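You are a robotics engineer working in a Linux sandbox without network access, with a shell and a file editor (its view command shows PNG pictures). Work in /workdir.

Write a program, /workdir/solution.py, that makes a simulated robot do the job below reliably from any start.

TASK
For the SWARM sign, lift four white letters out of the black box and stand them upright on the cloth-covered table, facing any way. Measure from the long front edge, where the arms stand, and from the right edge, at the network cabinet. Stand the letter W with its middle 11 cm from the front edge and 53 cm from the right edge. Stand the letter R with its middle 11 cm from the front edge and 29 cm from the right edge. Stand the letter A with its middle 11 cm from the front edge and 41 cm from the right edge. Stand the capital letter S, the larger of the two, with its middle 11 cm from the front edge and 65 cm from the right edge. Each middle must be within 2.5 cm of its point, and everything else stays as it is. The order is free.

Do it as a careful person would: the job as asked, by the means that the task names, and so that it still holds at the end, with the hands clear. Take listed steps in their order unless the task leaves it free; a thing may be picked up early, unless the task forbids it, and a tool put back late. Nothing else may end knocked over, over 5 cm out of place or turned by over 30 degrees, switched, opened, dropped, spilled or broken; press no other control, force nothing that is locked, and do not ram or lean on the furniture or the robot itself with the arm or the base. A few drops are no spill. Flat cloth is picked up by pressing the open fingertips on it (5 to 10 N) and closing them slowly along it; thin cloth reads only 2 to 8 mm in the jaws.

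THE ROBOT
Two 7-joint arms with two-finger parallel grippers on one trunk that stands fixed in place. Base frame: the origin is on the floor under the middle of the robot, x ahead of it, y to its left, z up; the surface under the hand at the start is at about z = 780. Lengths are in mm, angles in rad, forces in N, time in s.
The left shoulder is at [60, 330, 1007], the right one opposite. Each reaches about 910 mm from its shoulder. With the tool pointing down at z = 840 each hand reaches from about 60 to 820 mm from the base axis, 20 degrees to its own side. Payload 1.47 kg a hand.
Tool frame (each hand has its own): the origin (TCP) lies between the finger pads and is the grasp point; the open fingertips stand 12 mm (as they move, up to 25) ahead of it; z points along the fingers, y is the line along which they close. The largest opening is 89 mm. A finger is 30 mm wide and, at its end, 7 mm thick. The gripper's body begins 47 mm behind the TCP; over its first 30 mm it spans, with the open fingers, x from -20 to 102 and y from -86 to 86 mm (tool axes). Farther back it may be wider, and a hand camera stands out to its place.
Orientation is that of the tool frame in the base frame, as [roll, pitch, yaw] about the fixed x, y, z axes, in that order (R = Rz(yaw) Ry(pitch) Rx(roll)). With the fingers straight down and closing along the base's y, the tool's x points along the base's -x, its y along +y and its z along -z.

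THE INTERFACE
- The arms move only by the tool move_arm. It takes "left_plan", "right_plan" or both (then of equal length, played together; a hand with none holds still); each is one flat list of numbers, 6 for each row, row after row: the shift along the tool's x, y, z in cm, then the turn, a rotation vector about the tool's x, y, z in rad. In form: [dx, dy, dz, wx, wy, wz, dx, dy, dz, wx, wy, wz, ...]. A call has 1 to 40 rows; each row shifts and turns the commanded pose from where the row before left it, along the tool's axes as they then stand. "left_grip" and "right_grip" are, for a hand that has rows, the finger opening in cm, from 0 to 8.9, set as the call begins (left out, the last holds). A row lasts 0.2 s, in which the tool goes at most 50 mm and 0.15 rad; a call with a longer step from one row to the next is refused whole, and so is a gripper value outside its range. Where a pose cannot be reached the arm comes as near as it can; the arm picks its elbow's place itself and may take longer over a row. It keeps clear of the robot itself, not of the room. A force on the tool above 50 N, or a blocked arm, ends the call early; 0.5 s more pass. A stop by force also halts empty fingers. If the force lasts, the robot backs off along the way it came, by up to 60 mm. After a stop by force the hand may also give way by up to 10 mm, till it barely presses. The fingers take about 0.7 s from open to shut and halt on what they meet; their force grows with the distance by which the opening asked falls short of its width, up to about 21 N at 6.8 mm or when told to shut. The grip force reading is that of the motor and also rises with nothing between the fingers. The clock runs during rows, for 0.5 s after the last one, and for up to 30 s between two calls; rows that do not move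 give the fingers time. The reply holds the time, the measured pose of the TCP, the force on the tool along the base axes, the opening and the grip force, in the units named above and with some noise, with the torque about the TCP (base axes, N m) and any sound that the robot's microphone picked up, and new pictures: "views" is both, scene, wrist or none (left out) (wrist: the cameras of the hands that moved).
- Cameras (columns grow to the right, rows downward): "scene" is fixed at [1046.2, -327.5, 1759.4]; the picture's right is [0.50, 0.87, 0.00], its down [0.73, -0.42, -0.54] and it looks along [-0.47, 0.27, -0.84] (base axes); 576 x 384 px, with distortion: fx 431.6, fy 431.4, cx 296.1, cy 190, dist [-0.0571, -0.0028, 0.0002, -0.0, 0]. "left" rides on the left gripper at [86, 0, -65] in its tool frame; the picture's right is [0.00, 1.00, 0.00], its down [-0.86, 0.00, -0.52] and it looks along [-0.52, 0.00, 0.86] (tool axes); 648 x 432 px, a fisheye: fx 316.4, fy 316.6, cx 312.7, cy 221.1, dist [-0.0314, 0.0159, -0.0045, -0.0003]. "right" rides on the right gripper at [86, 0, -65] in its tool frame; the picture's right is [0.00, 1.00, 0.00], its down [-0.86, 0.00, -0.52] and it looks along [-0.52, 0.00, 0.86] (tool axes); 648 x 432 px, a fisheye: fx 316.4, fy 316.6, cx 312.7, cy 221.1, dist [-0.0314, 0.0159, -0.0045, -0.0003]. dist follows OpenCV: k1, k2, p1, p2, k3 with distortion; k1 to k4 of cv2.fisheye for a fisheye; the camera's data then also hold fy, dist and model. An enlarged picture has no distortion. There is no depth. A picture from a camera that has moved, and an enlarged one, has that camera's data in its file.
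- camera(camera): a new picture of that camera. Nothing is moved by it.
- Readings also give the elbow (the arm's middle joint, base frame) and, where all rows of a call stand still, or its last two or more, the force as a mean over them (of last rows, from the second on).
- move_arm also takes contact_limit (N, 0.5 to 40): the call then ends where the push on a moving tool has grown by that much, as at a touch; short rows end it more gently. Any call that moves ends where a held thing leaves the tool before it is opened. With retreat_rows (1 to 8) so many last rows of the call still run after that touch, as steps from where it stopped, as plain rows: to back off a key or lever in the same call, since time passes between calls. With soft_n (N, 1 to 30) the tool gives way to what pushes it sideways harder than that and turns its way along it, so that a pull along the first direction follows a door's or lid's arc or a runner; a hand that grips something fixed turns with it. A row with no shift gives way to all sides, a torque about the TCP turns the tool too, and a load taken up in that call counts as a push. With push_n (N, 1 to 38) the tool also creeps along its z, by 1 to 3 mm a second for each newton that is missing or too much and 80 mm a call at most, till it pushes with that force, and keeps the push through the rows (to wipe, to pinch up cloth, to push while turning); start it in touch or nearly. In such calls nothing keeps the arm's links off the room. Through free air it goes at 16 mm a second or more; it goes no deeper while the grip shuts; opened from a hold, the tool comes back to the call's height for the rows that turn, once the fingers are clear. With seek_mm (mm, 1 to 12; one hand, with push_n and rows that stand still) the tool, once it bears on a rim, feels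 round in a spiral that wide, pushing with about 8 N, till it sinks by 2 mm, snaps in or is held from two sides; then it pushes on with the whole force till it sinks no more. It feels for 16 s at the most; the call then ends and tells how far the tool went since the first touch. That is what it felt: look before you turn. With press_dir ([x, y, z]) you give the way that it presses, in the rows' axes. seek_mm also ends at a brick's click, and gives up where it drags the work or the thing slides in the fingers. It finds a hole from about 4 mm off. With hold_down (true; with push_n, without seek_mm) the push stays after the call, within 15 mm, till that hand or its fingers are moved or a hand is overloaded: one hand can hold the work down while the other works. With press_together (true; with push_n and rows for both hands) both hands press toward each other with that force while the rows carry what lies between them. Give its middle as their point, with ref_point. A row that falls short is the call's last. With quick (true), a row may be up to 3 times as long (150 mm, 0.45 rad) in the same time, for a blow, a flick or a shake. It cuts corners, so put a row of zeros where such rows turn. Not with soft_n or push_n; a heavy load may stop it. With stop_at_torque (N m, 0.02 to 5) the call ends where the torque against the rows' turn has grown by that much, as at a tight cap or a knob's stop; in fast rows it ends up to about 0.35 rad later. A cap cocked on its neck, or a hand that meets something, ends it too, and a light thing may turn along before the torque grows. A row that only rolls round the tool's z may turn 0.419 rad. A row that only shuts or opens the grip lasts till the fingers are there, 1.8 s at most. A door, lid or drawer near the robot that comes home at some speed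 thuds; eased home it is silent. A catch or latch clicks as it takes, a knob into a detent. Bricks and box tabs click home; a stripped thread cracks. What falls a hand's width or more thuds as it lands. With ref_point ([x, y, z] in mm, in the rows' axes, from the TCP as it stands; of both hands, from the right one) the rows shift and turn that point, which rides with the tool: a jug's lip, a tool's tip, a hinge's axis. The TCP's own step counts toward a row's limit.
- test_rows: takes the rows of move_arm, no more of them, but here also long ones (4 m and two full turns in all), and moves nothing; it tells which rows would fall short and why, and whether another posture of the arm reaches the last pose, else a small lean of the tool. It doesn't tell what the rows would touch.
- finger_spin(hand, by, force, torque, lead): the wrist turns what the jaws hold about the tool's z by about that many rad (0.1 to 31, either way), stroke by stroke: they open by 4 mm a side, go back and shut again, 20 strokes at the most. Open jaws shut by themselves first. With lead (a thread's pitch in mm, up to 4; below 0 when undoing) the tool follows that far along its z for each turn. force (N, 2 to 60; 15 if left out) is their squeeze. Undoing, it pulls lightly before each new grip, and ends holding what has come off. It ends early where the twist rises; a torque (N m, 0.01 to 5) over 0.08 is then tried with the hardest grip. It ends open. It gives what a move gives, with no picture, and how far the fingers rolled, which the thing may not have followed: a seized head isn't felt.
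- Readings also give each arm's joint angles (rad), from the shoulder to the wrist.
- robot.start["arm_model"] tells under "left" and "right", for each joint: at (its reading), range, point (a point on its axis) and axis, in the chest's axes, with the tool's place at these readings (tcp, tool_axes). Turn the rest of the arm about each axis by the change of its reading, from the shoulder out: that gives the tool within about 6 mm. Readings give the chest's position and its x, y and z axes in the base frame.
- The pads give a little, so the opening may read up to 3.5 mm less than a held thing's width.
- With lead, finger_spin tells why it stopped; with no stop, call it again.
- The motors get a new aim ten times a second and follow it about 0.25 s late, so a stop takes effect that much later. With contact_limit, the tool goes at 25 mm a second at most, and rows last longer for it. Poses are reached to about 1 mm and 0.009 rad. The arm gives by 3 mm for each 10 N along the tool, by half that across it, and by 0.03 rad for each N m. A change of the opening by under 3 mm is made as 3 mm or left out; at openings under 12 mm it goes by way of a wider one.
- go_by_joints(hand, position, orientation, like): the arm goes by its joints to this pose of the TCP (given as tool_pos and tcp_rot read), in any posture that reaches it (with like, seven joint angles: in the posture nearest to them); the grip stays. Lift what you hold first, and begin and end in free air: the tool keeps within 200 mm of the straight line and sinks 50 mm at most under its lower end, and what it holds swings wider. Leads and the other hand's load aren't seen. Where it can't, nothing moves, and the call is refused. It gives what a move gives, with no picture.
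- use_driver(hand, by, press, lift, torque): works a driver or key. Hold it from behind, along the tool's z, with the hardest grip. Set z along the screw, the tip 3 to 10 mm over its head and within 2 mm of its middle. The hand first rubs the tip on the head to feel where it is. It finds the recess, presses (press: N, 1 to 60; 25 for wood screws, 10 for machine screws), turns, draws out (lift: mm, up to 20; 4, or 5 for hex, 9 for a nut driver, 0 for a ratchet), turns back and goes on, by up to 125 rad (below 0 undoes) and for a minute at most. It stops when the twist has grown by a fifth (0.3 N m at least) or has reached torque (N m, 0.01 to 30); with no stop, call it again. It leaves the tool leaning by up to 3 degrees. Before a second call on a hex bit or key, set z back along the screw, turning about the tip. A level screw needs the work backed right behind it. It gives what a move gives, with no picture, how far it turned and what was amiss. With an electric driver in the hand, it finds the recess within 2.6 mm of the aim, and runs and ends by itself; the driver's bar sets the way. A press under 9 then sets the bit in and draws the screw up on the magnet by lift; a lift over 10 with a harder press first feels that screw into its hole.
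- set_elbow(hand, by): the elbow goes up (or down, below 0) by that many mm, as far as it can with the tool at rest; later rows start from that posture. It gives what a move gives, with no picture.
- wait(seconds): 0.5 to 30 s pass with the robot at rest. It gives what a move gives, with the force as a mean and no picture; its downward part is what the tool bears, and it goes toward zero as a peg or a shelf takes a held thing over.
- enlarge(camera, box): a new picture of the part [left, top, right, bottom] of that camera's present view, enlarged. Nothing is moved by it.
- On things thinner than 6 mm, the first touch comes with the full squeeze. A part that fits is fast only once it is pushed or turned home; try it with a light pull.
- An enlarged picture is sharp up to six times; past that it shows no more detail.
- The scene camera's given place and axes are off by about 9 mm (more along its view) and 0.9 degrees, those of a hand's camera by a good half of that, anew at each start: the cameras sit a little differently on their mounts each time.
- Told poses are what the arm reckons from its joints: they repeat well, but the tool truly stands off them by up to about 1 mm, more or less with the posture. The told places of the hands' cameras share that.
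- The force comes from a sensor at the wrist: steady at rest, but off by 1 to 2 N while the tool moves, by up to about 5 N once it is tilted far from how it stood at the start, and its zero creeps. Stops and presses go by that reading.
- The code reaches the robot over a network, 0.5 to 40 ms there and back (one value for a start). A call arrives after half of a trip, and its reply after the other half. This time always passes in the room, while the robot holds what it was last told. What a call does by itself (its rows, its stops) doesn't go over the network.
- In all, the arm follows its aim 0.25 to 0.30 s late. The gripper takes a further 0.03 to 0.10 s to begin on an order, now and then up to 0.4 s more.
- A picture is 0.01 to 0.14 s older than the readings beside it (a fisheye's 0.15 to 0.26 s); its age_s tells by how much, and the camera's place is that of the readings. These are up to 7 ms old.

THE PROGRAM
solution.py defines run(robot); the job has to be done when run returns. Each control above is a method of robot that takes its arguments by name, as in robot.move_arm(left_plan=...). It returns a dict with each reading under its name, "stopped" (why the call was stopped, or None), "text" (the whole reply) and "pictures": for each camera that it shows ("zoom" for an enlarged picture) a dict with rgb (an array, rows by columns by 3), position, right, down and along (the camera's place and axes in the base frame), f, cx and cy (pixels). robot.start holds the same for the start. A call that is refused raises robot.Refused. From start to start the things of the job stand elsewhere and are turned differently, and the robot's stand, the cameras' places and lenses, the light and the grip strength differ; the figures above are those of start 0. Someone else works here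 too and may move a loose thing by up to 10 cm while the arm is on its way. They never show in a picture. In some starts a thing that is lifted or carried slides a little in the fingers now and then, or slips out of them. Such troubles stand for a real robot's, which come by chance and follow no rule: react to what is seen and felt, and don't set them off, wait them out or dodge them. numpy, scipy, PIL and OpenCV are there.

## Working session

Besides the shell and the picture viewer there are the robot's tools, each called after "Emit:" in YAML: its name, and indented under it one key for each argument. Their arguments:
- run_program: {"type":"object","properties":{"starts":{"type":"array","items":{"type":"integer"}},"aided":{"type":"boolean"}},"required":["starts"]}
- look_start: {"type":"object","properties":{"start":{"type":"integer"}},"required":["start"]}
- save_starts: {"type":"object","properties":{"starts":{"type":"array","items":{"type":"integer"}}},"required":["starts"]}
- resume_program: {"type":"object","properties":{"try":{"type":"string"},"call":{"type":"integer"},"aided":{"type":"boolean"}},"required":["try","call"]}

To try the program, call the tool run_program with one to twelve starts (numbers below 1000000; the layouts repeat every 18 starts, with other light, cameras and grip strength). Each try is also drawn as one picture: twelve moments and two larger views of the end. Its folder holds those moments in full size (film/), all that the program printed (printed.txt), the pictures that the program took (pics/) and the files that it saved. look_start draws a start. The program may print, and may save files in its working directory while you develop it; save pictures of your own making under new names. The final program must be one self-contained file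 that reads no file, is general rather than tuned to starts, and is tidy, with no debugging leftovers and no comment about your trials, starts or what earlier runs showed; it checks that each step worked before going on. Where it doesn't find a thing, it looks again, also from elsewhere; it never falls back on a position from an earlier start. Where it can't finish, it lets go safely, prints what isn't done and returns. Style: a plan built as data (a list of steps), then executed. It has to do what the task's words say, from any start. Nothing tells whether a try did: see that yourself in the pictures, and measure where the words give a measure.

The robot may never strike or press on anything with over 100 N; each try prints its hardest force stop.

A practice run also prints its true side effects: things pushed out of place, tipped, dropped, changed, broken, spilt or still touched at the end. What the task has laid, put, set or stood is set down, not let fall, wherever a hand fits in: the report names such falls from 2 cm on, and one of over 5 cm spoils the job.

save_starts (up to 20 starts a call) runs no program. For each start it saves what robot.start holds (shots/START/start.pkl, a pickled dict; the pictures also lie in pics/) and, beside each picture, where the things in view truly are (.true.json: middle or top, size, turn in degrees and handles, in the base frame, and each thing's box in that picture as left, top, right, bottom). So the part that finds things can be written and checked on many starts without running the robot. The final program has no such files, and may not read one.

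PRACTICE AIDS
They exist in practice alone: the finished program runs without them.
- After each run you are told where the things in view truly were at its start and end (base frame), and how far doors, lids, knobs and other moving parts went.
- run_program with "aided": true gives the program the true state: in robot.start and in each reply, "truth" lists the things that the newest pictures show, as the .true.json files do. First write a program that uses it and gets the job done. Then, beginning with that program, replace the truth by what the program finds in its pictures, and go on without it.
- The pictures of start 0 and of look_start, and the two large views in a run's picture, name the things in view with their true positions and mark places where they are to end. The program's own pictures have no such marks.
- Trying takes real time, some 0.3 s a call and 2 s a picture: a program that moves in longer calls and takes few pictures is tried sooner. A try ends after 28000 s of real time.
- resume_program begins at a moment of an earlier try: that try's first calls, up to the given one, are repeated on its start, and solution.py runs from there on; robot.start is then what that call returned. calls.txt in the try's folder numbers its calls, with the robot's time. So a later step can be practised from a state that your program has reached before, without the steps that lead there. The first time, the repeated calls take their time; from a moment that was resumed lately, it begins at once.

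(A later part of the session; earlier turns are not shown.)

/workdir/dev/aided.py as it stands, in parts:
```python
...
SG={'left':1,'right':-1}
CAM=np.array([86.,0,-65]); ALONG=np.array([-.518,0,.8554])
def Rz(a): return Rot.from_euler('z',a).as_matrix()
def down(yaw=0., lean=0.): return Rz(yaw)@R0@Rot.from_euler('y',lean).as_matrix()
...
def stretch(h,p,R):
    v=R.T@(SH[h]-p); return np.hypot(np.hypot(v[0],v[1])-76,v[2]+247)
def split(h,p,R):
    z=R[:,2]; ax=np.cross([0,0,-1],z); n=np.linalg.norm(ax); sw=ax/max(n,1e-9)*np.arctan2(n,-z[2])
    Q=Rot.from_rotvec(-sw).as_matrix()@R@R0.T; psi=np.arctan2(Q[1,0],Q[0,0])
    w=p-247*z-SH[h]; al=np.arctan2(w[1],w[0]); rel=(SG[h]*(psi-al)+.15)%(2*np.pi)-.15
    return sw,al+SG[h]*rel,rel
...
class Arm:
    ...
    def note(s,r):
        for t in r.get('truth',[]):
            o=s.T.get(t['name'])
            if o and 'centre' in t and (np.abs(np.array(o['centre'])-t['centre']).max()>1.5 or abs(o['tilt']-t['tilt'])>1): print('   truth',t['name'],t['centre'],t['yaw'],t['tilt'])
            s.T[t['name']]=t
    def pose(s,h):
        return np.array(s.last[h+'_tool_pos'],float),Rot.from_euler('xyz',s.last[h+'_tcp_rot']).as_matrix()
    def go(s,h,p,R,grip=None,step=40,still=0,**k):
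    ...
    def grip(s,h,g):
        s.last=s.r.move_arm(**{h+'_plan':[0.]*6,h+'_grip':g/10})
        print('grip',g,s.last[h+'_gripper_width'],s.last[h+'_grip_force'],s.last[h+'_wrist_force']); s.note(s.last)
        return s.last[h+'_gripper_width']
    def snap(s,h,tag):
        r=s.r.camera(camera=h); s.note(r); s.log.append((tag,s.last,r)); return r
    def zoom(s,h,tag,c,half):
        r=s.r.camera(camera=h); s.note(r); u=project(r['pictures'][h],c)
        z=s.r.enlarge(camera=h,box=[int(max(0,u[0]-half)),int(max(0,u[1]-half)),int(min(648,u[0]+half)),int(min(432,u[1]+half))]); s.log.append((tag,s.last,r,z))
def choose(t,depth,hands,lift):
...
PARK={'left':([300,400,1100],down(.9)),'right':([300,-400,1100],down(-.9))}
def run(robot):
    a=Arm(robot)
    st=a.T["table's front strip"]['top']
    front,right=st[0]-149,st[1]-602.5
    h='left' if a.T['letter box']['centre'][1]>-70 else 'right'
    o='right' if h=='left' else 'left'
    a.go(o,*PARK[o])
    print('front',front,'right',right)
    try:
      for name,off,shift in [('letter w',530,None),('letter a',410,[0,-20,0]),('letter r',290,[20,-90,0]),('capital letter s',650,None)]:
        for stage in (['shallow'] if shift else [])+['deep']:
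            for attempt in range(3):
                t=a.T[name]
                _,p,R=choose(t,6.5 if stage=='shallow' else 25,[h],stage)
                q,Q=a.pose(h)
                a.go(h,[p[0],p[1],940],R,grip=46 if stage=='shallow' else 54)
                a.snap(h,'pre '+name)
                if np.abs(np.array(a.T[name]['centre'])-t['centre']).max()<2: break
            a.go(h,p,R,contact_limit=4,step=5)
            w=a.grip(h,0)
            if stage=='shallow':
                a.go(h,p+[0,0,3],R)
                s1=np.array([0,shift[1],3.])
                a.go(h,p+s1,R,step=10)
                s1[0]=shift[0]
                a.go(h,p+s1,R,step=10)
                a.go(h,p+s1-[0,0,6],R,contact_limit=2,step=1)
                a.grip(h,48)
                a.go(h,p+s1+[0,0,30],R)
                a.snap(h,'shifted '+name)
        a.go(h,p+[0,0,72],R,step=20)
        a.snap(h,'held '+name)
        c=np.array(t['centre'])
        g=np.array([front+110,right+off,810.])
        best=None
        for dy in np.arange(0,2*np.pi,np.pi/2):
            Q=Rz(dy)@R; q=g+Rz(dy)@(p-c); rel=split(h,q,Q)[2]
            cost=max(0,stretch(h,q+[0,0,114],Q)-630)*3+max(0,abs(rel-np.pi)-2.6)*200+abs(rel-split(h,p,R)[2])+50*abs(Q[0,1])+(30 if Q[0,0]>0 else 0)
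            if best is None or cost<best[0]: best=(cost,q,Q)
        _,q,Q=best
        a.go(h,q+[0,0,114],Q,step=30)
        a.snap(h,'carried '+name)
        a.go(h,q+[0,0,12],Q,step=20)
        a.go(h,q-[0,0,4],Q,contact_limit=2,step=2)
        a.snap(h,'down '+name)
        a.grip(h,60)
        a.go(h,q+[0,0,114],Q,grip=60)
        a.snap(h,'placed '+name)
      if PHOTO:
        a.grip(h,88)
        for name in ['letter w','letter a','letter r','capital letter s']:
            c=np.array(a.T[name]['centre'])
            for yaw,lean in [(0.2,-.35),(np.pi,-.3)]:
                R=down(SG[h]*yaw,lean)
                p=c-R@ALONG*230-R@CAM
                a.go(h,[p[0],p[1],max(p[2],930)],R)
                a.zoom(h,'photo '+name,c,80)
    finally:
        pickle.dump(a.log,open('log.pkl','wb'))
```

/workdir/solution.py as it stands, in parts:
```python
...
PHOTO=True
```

View /tmp/a.png

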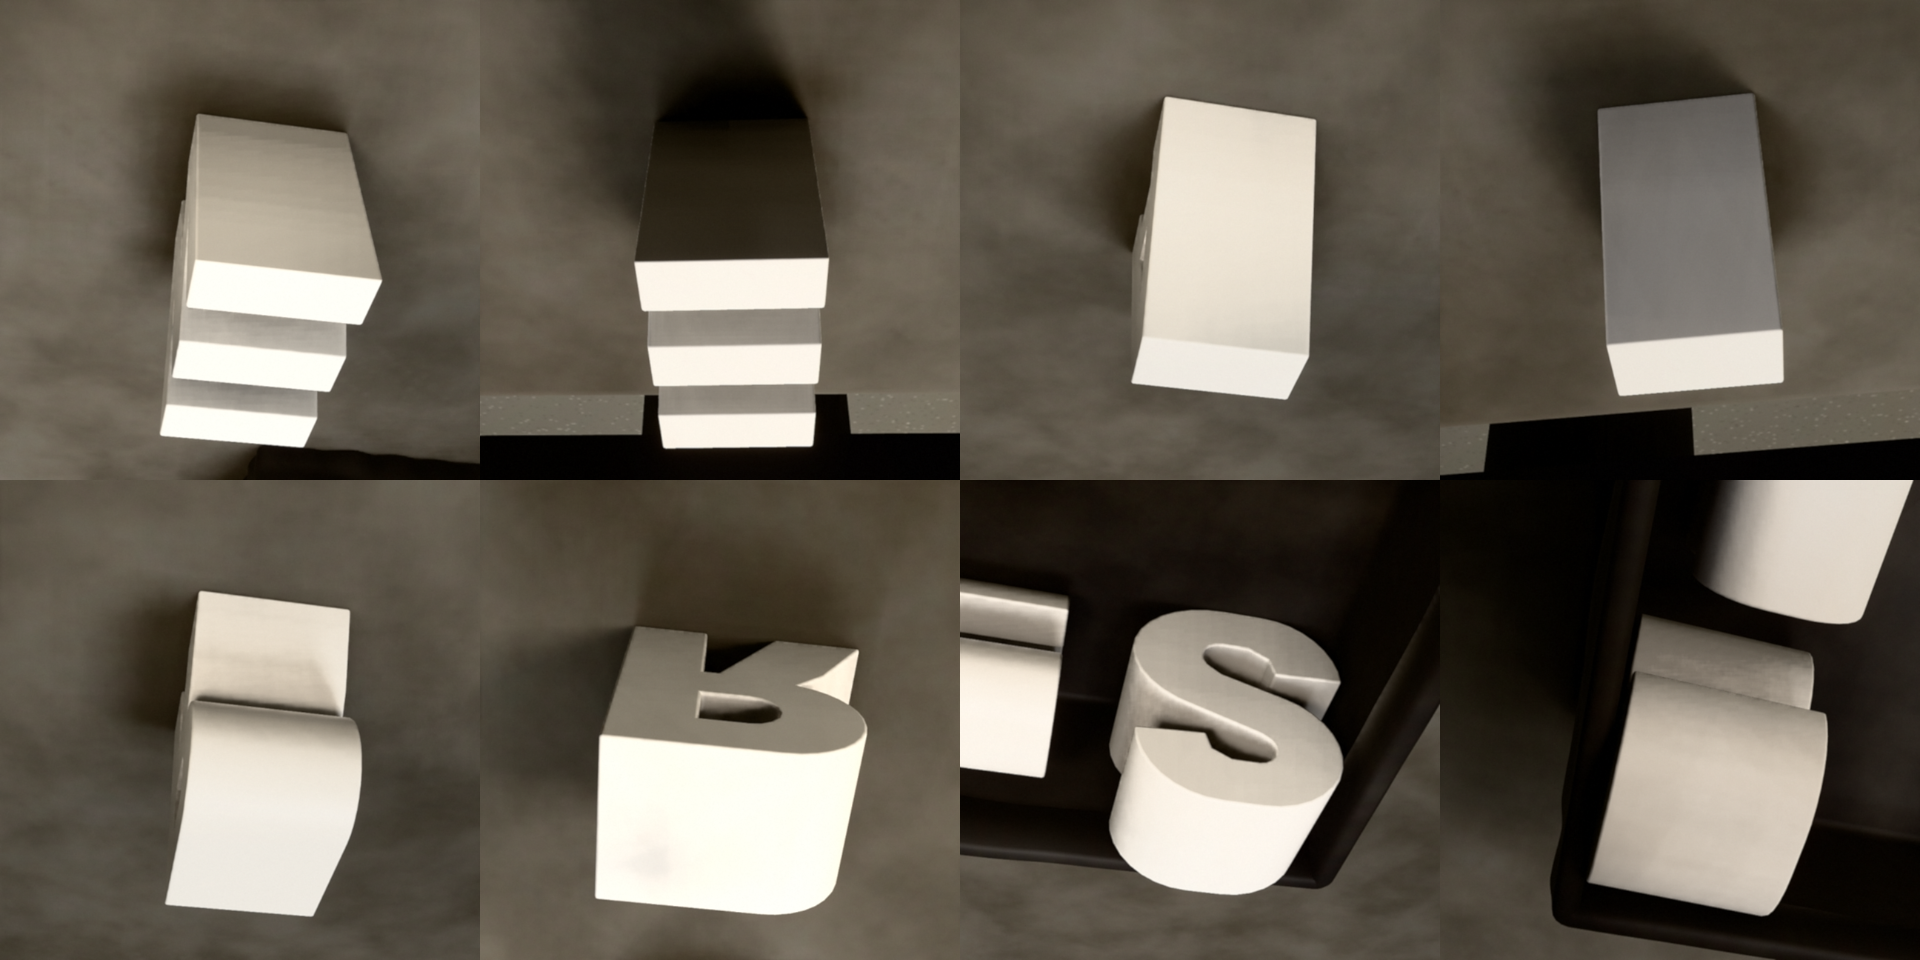

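View /tmp/b.png

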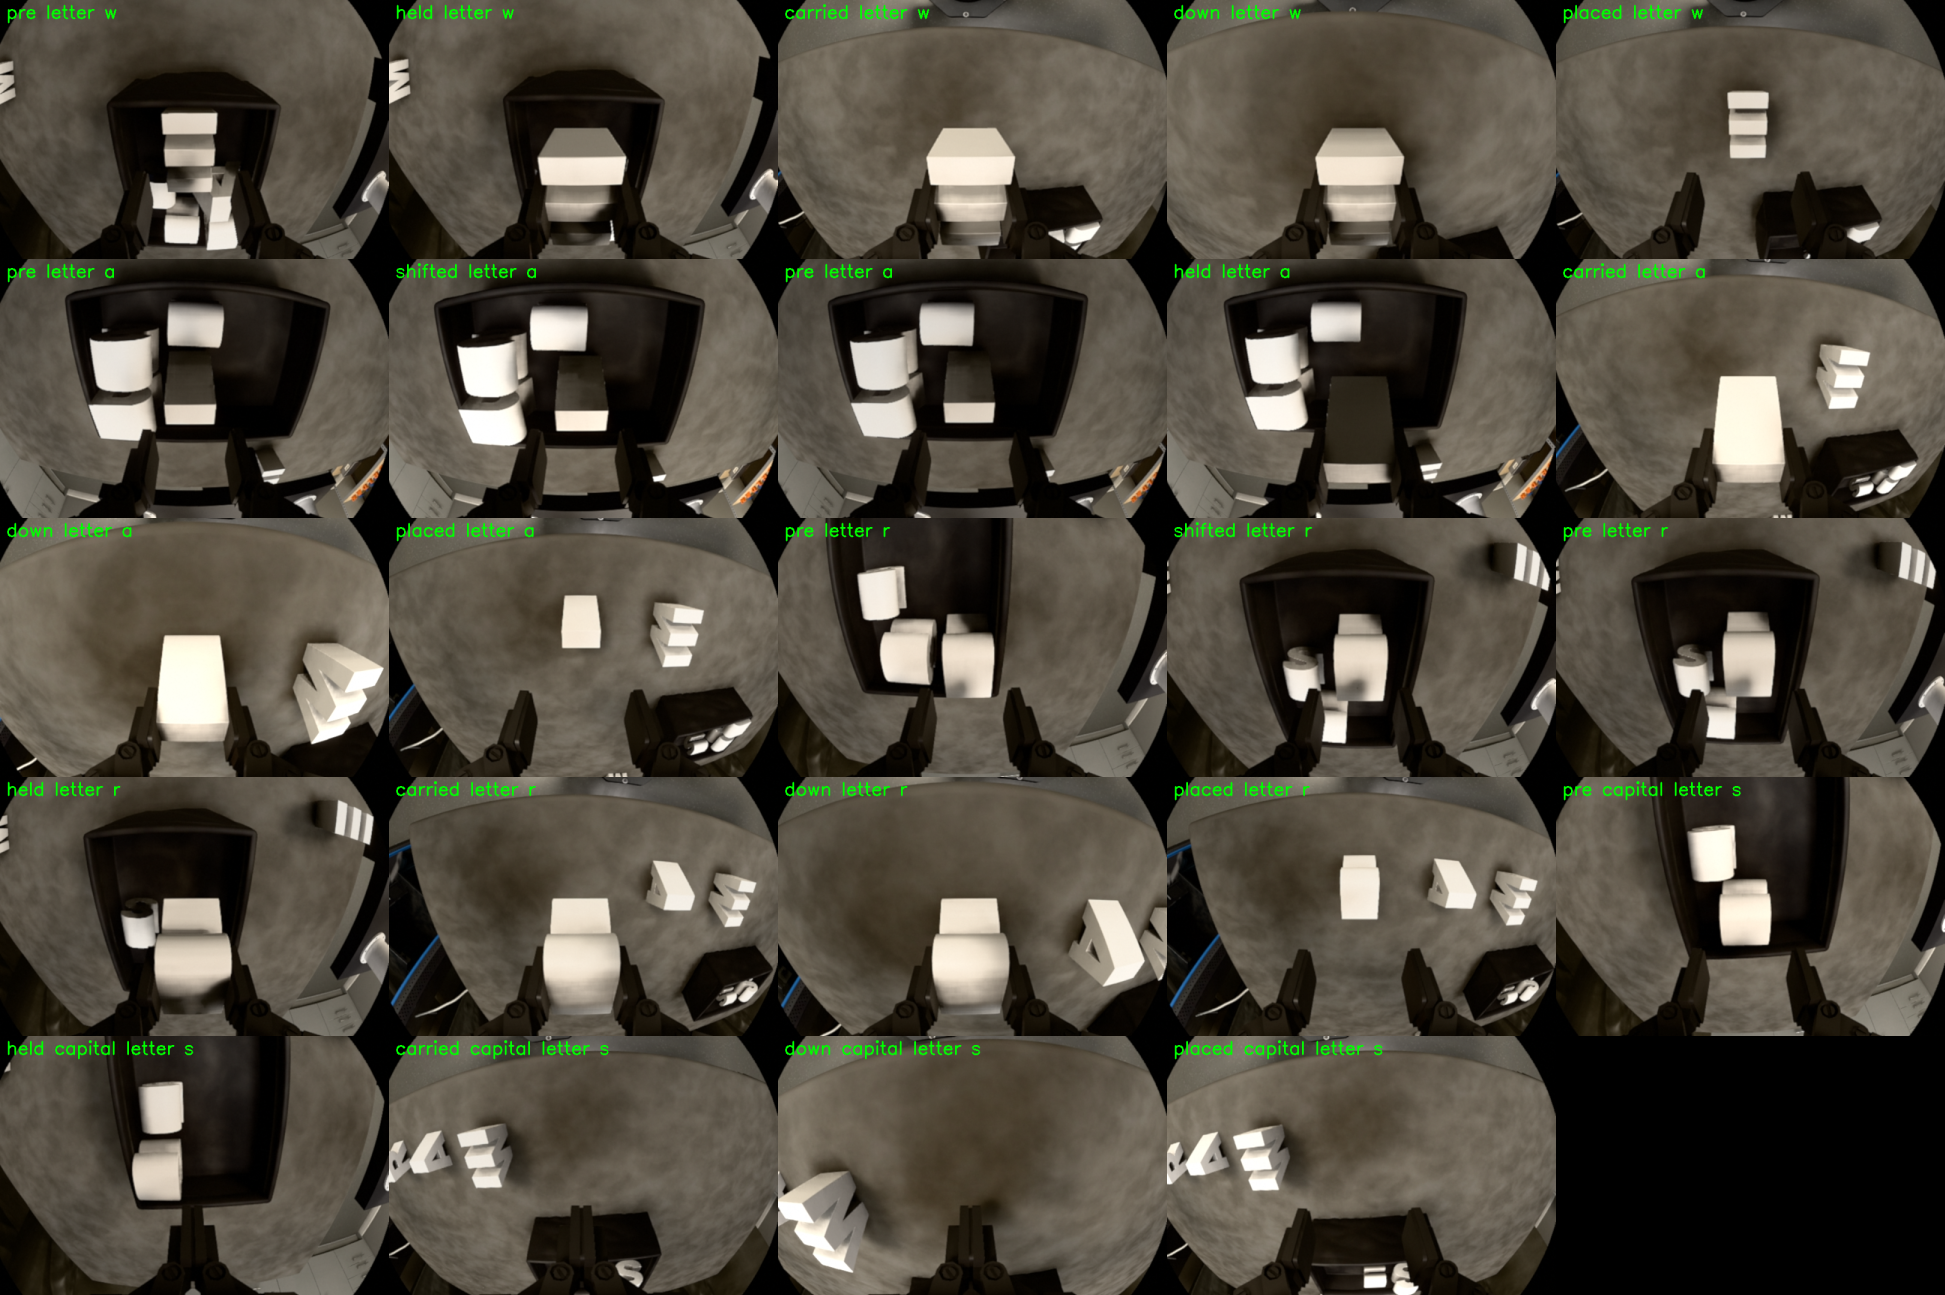

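```bash
cd /workdir; sed -n 63,76p runs/004_start3/printed.txt | cut -c1-260; python3 - <<'EOF'
import re
s=open('/workdir/dev/aided.py').read()
i=s.index('def run(robot):')
s=s[:i]+'''
def run(robot):
    a=Arm(robot)
    st=a.T["table's front strip"]['top']
    front,right=st[0]-149,st[1]-602.5
    h='left' if a.T['letter box']['centre'][1]>-70 else 'right'
    o='right' if h=='left' else 'left'
    a.go(o,*PARK[o])
    print('front',front,'right',right)
    def lost(name):
        if a.last[h+'_gripper_width']<30 or (a.last['stopped'] and 'force on the tool changed' not in a.last['stopped']):
            print('LOST',a.last['text']); a.last=robot.wait(seconds=1); a.note(a.last); a.snap(h,'lost'); print('EVENT lost',name,a.T[name]); return True
    def one(name,off,shift):
        for stage in (['shallow'] if shift else [])+['deep']:
            for attempt in range(3):
                t=a.T[name]
                _,p,R=choose(t,6.5 if stage=='shallow' else 25,[h],stage)
                a.go(h,[p[0],p[1],940],R,grip=46 if stage=='shallow' else 54)
                if np.abs(np.array(a.T[name]['centre'])-t['centre']).max()>2:
                    print('EVENT moved before',name,stage,t,a.T[name]); continue
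                r=a.go(h,p,R,contact_limit=4,step=5)
                if r['stopped'] or np.abs(np.array(a.T[name]['centre'])-t['centre']).max()>2:
                    print('EVENT moved during',name,stage,t,a.T[name],r['stopped'])
                    a.go(h,[p[0],p[1],940],R); continue
                break
            w=a.grip(h,0)
            if stage=='shallow':
                a.go(h,p+[0,0,3],R)
                s1=np.array([0,shift[1],3.])
                a.go(h,p+s1,R,step=10)
                s1[0]=shift[0]
                a.go(h,p+s1,R,step=10)
                a.go(h,p+s1-[0,0,6],R,contact_limit=2,step=1)
                if lost(name): pass
                a.grip(h,48)
                a.go(h,p+s1+[0,0,30],R)
        rel0=R.T@(np.array(t['centre'])-p)
        def slid():
            q,Q=a.pose(h); d=Q.T@(np.array(a.T[name]['centre'])-q)-rel0
            if np.abs(d).max()>2.5 or a.T[name]['tilt']>2: print('EVENT slid',name,d.round(1),a.T[name]['tilt'])
        a.go(h,p+[0,0,72],R,step=20)
        if lost(name): return
        slid()
        c=np.array(t['centre'])
        g=np.array([front+110,right+off,810.])
        best=None
        for dy in np.arange(0,2*np.pi,np.pi/2):
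            Q=Rz(dy)@R; q=g+Rz(dy)@(p-c); rel=split(h,q,Q)[2]
            cost=max(0,stretch(h,q+[0,0,114],Q)-630)*3+max(0,abs(rel-np.pi)-2.6)*200+abs(rel-split(h,p,R)[2])+50*abs(Q[0,1])+(30 if Q[0,0]>0 else 0)
            if PHOTO: cost=abs(rel-np.pi/2)
            if best is None or cost<best[0]: best=(cost,q,Q)
        _,q,Q=best
        a.go(h,q+[0,0,114],Q,step=30)
        if lost(name): return
        slid()
        a.go(h,q+[0,0,20],Q,step=20)
        if lost(name): return
        slid()
        a.go(h,q-[0,0,4],Q,contact_limit=2,step=2)
        if lost(name): return
        slid()
        a.grip(h,60)
        a.go(h,q+[0,0,114],Q,grip=60)
        return True
    try:
      for name,off,shift in [('letter w',530,None),('letter a',410,[0,-20,0]),('letter r',290,[20,-90,0]),('capital letter s',650,None)]:
        if not one(name,off,shift):
            if a.T[name]['centre'][2]>840 and a.T[name]['tilt']<3:
                one(name,off,None)
            else: a.go(h,a.pose(h)[0]*[1,1,0]+[0,0,950],a.pose(h)[1])
      if PHOTO:
        a.grip(h,88)
        for name in ['letter w','letter a','letter r','capital letter s']:
            c=np.array(a.T[name]['centre'])
            for yaw,lean in [(0.2,-.6),(-.2,-.3)]:
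                R=down(SG[h]*yaw,lean)
                p=c-R@ALONG*250-R@CAM
                a.go(h,[p[0],p[1],max(p[2],900)],R)
                a.zoom(h,'photo '+name,c,70)
    finally:
        pickle.dump(a.log,open('log.pkl','wb'))
'''
open('/workdir/dev/aided.py','w').write(s)
EOF
(cat dev/aided.py; echo PHOTO=False) > solution.py
```

```text
go 84.3 left [ 470.  -230.5  834.9] err [-0.3 -0.2  4. ] 0.004 stopped in row 9 (left hand): the force on the tool changed by as much as was asked; the commanded pose now lies on the row's line, as far along as the tool got [0.9, 0.5, 0.7] 40.0 27.6 [1.082, 0.
   truth letter r [469.0, -231.0, 810.0] -179.0 0
grip 60 59.6 0.1 [0.4, 0.2, 0.0]
go 86.5 left [ 470.  -230.5  952.9] err [ 0.5 -0.4 -0.3] 0.008 None [0.1, 0.1, -0.8] 59.2 0.0 [1.007, 1.021, -0.241, 0.543, 0.209, 1.587, -2.244] 648 
go 89.7 left [702. 207. 940.] err [0.  0.3 1.3] 0.005 None [0.5, -0.2, 0.1] 53.6 0.1 [0.559, 0.78, -0.644, 1.115, 0.447, 1.381, -1.646] 605 
go 92.5 left [702.  207.  880.9] err [-0.5  1.  23.2] 0.009 stopped in row 11 (left hand): the force on the tool changed by as much as was asked; the commanded pose now lies on the row's line, as far along as the tool got [0.1, 0.3, 0.1] 53.6 0.1 [0.579, 0.785
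   truth capital letter s [732.0, 212.0, 852.0] -92.0 0
grip 0 0.0 22.4 [-0.4, 0.1, 4.5]
   truth capital letter s [725.0, 212.0, 855.0] -92.0 12
go 94.8 left [702.  207.  952.9] err [-0.4  0.3 -3.6] 0.003 None [0.4, -0.1, -0.4] 0.0 23.0 [0.543, 0.766, -0.616, 1.101, 0.419, 1.393, -1.632] 609 
   truth capital letter s [734.0, 212.0, 852.0] -92.0 0
go 97.8 left [470.  129.5 952.9] err [ 0.2 -0.3  1.5] 0.008 None [0.4, 0.9, 0.1] 0.0 22.6 [0.88, -0.035, -0.422, 2.115, -0.012, 1.052, -2.731] 427 
go 99.7 left [470.  129.5 850.9] err [-1.   1.2 -0.3] 0.007 None [0.1, -0.2, 0.0] 0.0 22.4 [0.848, 0.131, -0.398, 2.257, 0.068, 0.771, -2.787] 391 
go 101.9 left [470.  129.5 834.9] err [ 0.1 -0.3 -0.1] 0.006 None [0.1, 0.2, -0.4] 0.0 22.8 [0.836, 0.168, -0.386, 2.265, 0.101, 0.724, -2.813] 388 
```

Emit:
run_program:
  starts: [0,1,2,4,5,6,7,8,9,10,11,12]
  aided: true

```text
start 0: the program ran to its end; ended at 109 s after 55 calls; force stops 0; side effects: none; picture: runs/005_start0/film.png
truly, at the start (base frame, mm): letter w middle [694.0, 14.0, 852.0], turned -89.0 degrees; table's front strip top [509.0, 83.0, 780.0], turned -90.0 degrees; letter r middle [649.0, 137.0, 852.0], turned -89.0 degrees; letter a middle [661.0, 79.0, 852.0], turned 1.0 degrees; capital letter s middle [702.0, 134.0, 852.0], turned -93.0 degrees; letter box middle [690.0, 65.0, 827.0], turned -90.0 degrees; small letter s middle [726.0, 76.0, 844.0], turned -2.0 degrees
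truly, at the end (base frame, mm): letter w middle [470.0, 10.0, 810.0], turned -179.0 degrees; table's front strip top [509.0, 83.0, 780.0], turned -90.0 degrees; letter r middle [470.0, -230.0, 810.0], turned -179.0 degrees; letter a middle [469.0, -109.0, 810.0], turned -178.0 degrees; capital letter s middle [469.0, 130.0, 810.0], turned 177.0 degrees; letter box middle [690.0, 65.0, 827.0], turned -90.0 degrees; small letter s middle [726.0, 76.0, 844.0], turned -2.0 degrees
27 
   truth letter r [670.0, 47.0, 924.0] -89.0 1
go 83.1 left [ 470.  -229.5  952.9] err [-0.1  0.   0.2] 0.0 None [-0.1, -0.4, -0.8] 40.0 20.4 [0.93, 1.011, 0.031, 0.548, -0.026, 1.583, -2.178] 647 
   truth letter r [471.0, -229.0, 925.0] -179.0 0
go 84.7 left [ 470.  -229.5  858.9] err [-0.4 -0.1  1.4] 0.003 None [-0.6, 0.4, -0.9] 40.0 21.6 [0.916, 0.939, 0.045, 0.944, -0.038, 1.258, -2.169] 626 
   truth letter r [471.0, -230.0, 832.0] -179.0 0
go 87.9 left [ 470.  -229.5  834.9] err [-0.8 -0.2  3.6] 0.002 stopped in row 13 (left hand): the force on the tool changed by as much as was asked; the commanded pose now lies on the row's line, as far along as the tool got [-0.5, -0.3, -0.3] 40.0 20.9 [0.939, 0.956, 0.0, 0.974, 0.0, 1.213, -2.183] 622 
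   truth letter r [470.0, -230.0, 810.0] -179.0 0
grip 60 59.7 0.0 [-0.6, -0.2, -0.6]
go 90.0 left [ 470.  -229.5  952.9] err [ 0.  -0.5 -1. ] 0.003 None [-0.1, -0.1, -1.0] 59.7 0.0 [0.932, 1.014, 0.019, 0.543, -0.016, 1.585, -2.18] 647 
go 92.8 left [702. 134. 940.] err [ 1.4 -1.5  1.9] 0.008 None [-0.3, -0.5, -0.4] 53.7 0.1 [0.442, 0.806, -0.276, 0.963, 0.204, 1.391, -1.417] 622 
go 96.0 left [702.  134.  880.9] err [-0.2  0.9  0.1] 0.007 None [-0.2, 0.0, -0.1] 53.7 0.0 [0.48, 0.827, -0.314, 1.112, 0.241, 1.243, -1.435] 607 
grip 0 40.0 21.2 [-0.3, 0.0, -0.2]
go 99.3 left [702.  134.  952.9] err [-0.1  0.  -0.3] 0.005 None [-0.7, -0.1, -0.1] 40.0 20.7 [0.45, 0.806, -0.304, 0.935, 0.216, 1.428, -1.421] 626 
   truth capital letter s [702.0, 133.0, 924.0] -93.0 0
go 102.2 left [470.  130.5 952.9] err [-0.2 -0.2 -1.2] 0.004 None [-0.4, 0.1, -1.0] 40.0 20.4 [0.532, -0.026, -0.079, 2.117, -0.002, 1.052, -2.735] 426 
   truth capital letter s [469.0, 130.0, 923.0] 177.0 0
go 103.8 left [470.  130.5 858.9] err [0.6 0.  0.4] 0.006 None [-0.5, -0.3, -0.5] 40.0 20.7 [0.52, 0.103, -0.07, 2.251, 0.012, 0.782, -2.754] 393 
   truth capital letter s [470.0, 130.0, 830.0] 177.0 0
go 106.9 left [470.  130.5 834.9] err [ 0.6 -0.2  3.9] 0.005 stopped in row 13 (left hand): the force on the tool changed by as much as was asked; the commanded pose now lies on the row's line, as far along as the tool got [-0.5, -0.3, -0.3] 40.0 20.9 [0.517, 0.143, -0.065, 2.271, 0.016, 0.724, -2.756] 387 
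   truth capital letter s [470.0, 130.0, 810.0] 177.0 0
grip 60 59.7 0.0 [-0.4, 0.0, -0.5]
go 109.0 left [470.  130.5 952.9] err [-0.9  0.   0.1] 0.007 None [-0.2, -0.1, -0.7] 59.7 0.1 [0.508, -0.037, -0.052, 2.124, -0.002, 1.047, -2.733] 426

start 1: the program ran to its end; ended at 108 s after 55 calls; force stops 0; side effects: none; picture: runs/005_start1/film.png
truly, at the start (base frame, mm): letter w middle [694.0, -142.0, 852.0], turned -89.0 degrees; table's front strip top [509.0, 82.0, 780.0], turned -90.0 degrees; letter r middle [649.0, -19.0, 852.0], turned -89.0 degrees; letter a middle [661.0, -77.0, 852.0], turned 1.0 degrees; capital letter s middle [702.0, -22.0, 852.0], turned -93.0 degrees; letter box middle [690.0, -91.0, 827.0], turned -90.0 degrees; small letter s middle [726.0, -80.0, 844.0], turned -2.0 degrees
truly, at the end (base frame, mm): letter w middle [470.0, 8.0, 810.0], turned 1.0 degrees; table's front strip top [509.0, 82.0, 780.0], turned -90.0 degrees; letter r middle [471.0, -230.0, 810.0], turned -179.0 degrees; letter a middle [471.0, -110.0, 810.0], turned -179.0 degrees; capital letter s middle [468.0, 130.0, 810.0], turned -3.0 degrees; letter box middle [690.0, -91.0, 827.0], turned -90.0 degrees; small letter s middle [726.0, -80.0, 844.0], turned -2.0 degrees
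518] 604 
   truth letter r [669.0, -109.0, 924.0] -89.0 1
go 81.7 right [ 470.  -230.5  952.9] err [-0.6  1.4 -1.1] 0.007 None [-0.1, 0.2, -0.1] 39.9 27.6 [1.953, 0.574, -1.892, 2.206, 0.588, 1.203, -0.239] 396 
   truth letter r [469.0, -229.0, 923.0] -179.0 0
go 83.2 right [ 470.  -230.5  858.9] err [ 0.  -0.9  0.1] 0.003 None [0.0, 0.1, 0.1] 39.9 27.4 [1.768, 0.525, -1.587, 2.339, 0.677, 0.929, -0.284] 360 
   truth letter r [470.0, -231.0, 830.0] -179.0 1
go 86.3 right [ 470.  -230.5  834.9] err [0.6 0.9 3.9] 0.003 stopped in row 13 (right hand): the force on the tool changed by as much as was asked; the commanded pose now lies on the row's line, as far along as the tool got [-0.2, 0.2, 0.7] 39.9 27.9 [1.696, 0.525, -1.491, 2.351, 0.709, 0.876, -0.298] 354 
   truth letter r [471.0, -230.0, 810.0] -179.0 1
grip 60 59.5 0.1 [0.1, 0.1, 0.0]
go 88.4 right [ 470.  -230.5  952.9] err [ 0.2 -0.2 -0.3] 0.004 None [0.0, 0.1, -0.1] 59.5 0.0 [1.965, 0.559, -1.897, 2.206, 0.565, 1.192, -0.232] 396 
go 91.6 right [701.7 -28.2 940. ] err [-0.4  1.5  0.3] 0.007 None [0.1, 0.3, 0.2] 54.2 0.0 [0.658, 0.953, -0.677, 0.855, 0.799, 1.426, -1.391] 627 
go 94.8 right [701.7 -28.2 880.1] err [-0.7 -0.  -0.4] 0.007 None [0.1, 0.2, 0.5] 54.2 0.0 [0.716, 0.979, -0.693, 1.011, 0.848, 1.292, -1.459] 614 
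grip 0 39.9 27.4 [0.3, 0.2, 0.0]
go 98.0 right [701.7 -28.2 952.1] err [-0.5 -0.3 -0.4] 0.002 None [0.5, -0.1, -0.7] 39.9 28.2 [0.658, 0.937, -0.682, 0.852, 0.792, 1.435, -1.386] 631 
   truth capital letter s [702.0, -22.0, 924.0] -93.0 0
go 101.3 right [476.2 129.2 952.1] err [-0.2 -0.7  1. ] 0.004 None [0.4, -0.2, 0.0] 39.9 27.4 [1.014, 0.782, -0.483, 0.997, 0.499, 1.637, -2.485] 619 
   truth capital letter s [469.0, 129.0, 923.0] -3.0 1
go 102.9 right [476.2 129.2 858.1] err [ 0.6 -0.1 -0.2] 0.006 None [0.0, -0.1, 0.3] 39.9 27.5 [1.058, 0.838, -0.487, 1.189, 0.538, 1.421, -2.559] 596 
   truth capital letter s [469.0, 130.0, 828.0] -3.0 1
go 105.7 right [476.2 129.2 834.1] err [-0.1  0.7  6.1] 0.004 stopped in row 11 (right hand): the force on the tool changed by as much as was asked; the commanded pose now lies on the row's line, as far along as the tool got [0.5, 0.2, 0.6] 39.9 27.7 [1.058, 0.852, -0.475, 1.213, 0.541, 1.381, -2.559] 592 
   truth capital letter s [469.0, 130.0, 810.0] -3.0 1
grip 60 60.5 0.0 [0.1, 0.1, 0.0]
go 107.8 right [476.2 129.2 952.1] err [-1.1 -0.4 -0.1] 0.007 None [0.0, -0.2, 0.0] 60.5 0.0 [1.002, 0.775, -0.45, 1.004, 0.473, 1.627, -2.47] 619

start 2: the program ran to its end; ended at 104 s after 55 calls; force stops 0; side effects: none; picture: runs/005_start2/film.png
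truly, at the start (base frame, mm): letter w middle [644.0, -177.0, 852.0], turned -89.0 degrees; table's front strip top [459.0, 82.0, 780.0], turned -90.0 degrees; letter r middle [599.0, -54.0, 852.0], turned -89.0 degrees; letter a middle [611.0, -112.0, 852.0], turned 1.0 degrees; capital letter s middle [652.0, -57.0, 852.0], turned -93.0 degrees; letter box middle [640.0, -126.0, 827.0], turned -90.0 degrees; small letter s middle [676.0, -115.0, 844.0], turned -2.0 degrees
truly, at the end (base frame, mm): letter w middle [421.0, 10.0, 810.0], turned 1.0 degrees; table's front strip top [459.0, 82.0, 780.0], turned -90.0 degrees; letter r middle [420.0, -230.0, 810.0], turned -179.0 degrees; letter a middle [420.0, -111.0, 810.0], turned -179.0 degrees; capital letter s middle [420.0, 129.0, 810.0], turned -3.0 degrees; letter box middle [640.0, -126.0, 827.0], turned -90.0 degrees; small letter s middle [676.0, -115.0, 844.0], turned -2.0 degrees
7 
   truth letter r [618.0, -144.0, 924.0] -90.0 0
go 79.5 right [ 420.  -230.5  952.9] err [ 0.   0.4 -0.9] 0.009 None [-0.4, 0.0, -0.3] 40.0 27.7 [2.004, 0.935, -2.026, 2.337, 0.827, 1.407, -0.445] 355 
   truth letter r [421.0, -230.0, 923.0] -179.0 1
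go 81.1 right [ 420.  -230.5  858.9] err [ 0.5 -0.9 -1.1] 0.002 None [-0.5, 0.0, -0.4] 40.0 27.7 [1.936, 0.915, -1.772, 2.461, 0.991, 1.189, -0.496] 314 
   truth letter r [421.0, -231.0, 829.0] -179.0 0
go 84.1 right [ 420.  -230.5  834.9] err [0.3 0.7 4.1] 0.003 stopped in row 12 (right hand): the force on the tool changed by as much as was asked; the commanded pose now lies on the row's line, as far along as the tool got [-0.1, -0.3, 0.2] 40.0 28.2 [1.913, 0.908, -1.707, 2.477, 1.033, 1.141, -0.508] 307 
   truth letter r [420.0, -230.0, 810.0] -179.0 0
grip 60 59.7 0.0 [-0.1, -0.1, -0.2]
go 86.2 right [ 420.  -230.5  952.9] err [0.6 0.4 0.7] 0.003 None [0.2, -0.6, -0.3] 59.7 0.0 [2.011, 0.913, -2.028, 2.33, 0.806, 1.401, -0.429] 355 
go 89.0 right [652. -57. 940.] err [-0.1 -0.9 -1.4] 0.004 None [-0.1, 0.2, 0.5] 54.3 0.1 [0.97, 0.908, -1.011, 1.119, 0.737, 1.466, -1.421] 603 
go 91.9 right [652.  -57.  880.9] err [0.  0.2 0.2] 0.006 None [-0.1, -0.4, 0.0] 54.3 0.0 [1.009, 0.962, -1.002, 1.227, 0.789, 1.347, -1.456] 588 
grip 0 40.0 27.7 [-0.6, -0.5, 0.1]
go 94.5 right [652.  -57.  952.9] err [ 0.  -1.1  0.4] 0.005 None [0.0, 0.0, -0.5] 40.0 27.9 [0.963, 0.904, -1.031, 1.087, 0.745, 1.503, -1.422] 607 
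   truth capital letter s [652.0, -59.0, 924.0] -93.0 1
go 97.4 right [420.  129.5 952.9] err [ 0.6  0.9 -0.1] 0.002 None [-0.1, -0.9, 0.0] 40.0 28.0 [1.581, 0.555, -0.883, 1.541, 0.442, 1.257, -2.454] 543 
   truth capital letter s [421.0, 130.0, 924.0] -3.0 0
go 99.0 right [420.  129.5 858.9] err [-0.1 -0.2  0.3] 0.004 None [0.0, -0.1, -0.2] 40.0 27.6 [1.559, 0.646, -0.808, 1.682, 0.527, 1.044, -2.508] 517 
   truth capital letter s [420.0, 129.0, 830.0] -3.0 0
go 102.0 right [420.  129.5 834.9] err [-0.5  0.6  4.3] 0.004 stopped in row 13 (right hand): the force on the tool changed by as much as was asked; the commanded pose now lies on the row's line, as far along as the tool got [0.0, 0.0, 0.1] 40.0 28.6 [1.557, 0.679, -0.799, 1.695, 0.562, 1.009, -2.527] 513 
   truth capital letter s [420.0, 130.0, 810.0] -3.0 0
grip 60 59.7 0.1 [-0.1, -0.4, -0.2]
go 104.2 right [420.  129.5 952.9] err [-0.3 -0.5  0.1] 0.007 None [-0.1, -0.2, -0.5] 59.7 0.1 [1.585, 0.546, -0.883, 1.552, 0.435, 1.251, -2.461] 543

start 4: the program ran to its end; ended at 104 s after 55 calls; force stops 0; side effects: none; picture: runs/005_start4/film.png
truly, at the start (base frame, mm): letter w middle [694.0, -232.0, 852.0], turned -89.0 degrees; table's front strip top [509.0, 82.0, 780.0], turned -90.0 degrees; letter r middle [649.0, -109.0, 852.0], turned -89.0 degrees; letter a middle [661.0, -167.0, 852.0], turned 1.0 degrees; capital letter s middle [702.0, -112.0, 852.0], turned -93.0 degrees; letter box middle [690.0, -181.0, 827.0], turned -90.0 degrees; small letter s middle [726.0, -170.0, 844.0], turned -2.0 degrees
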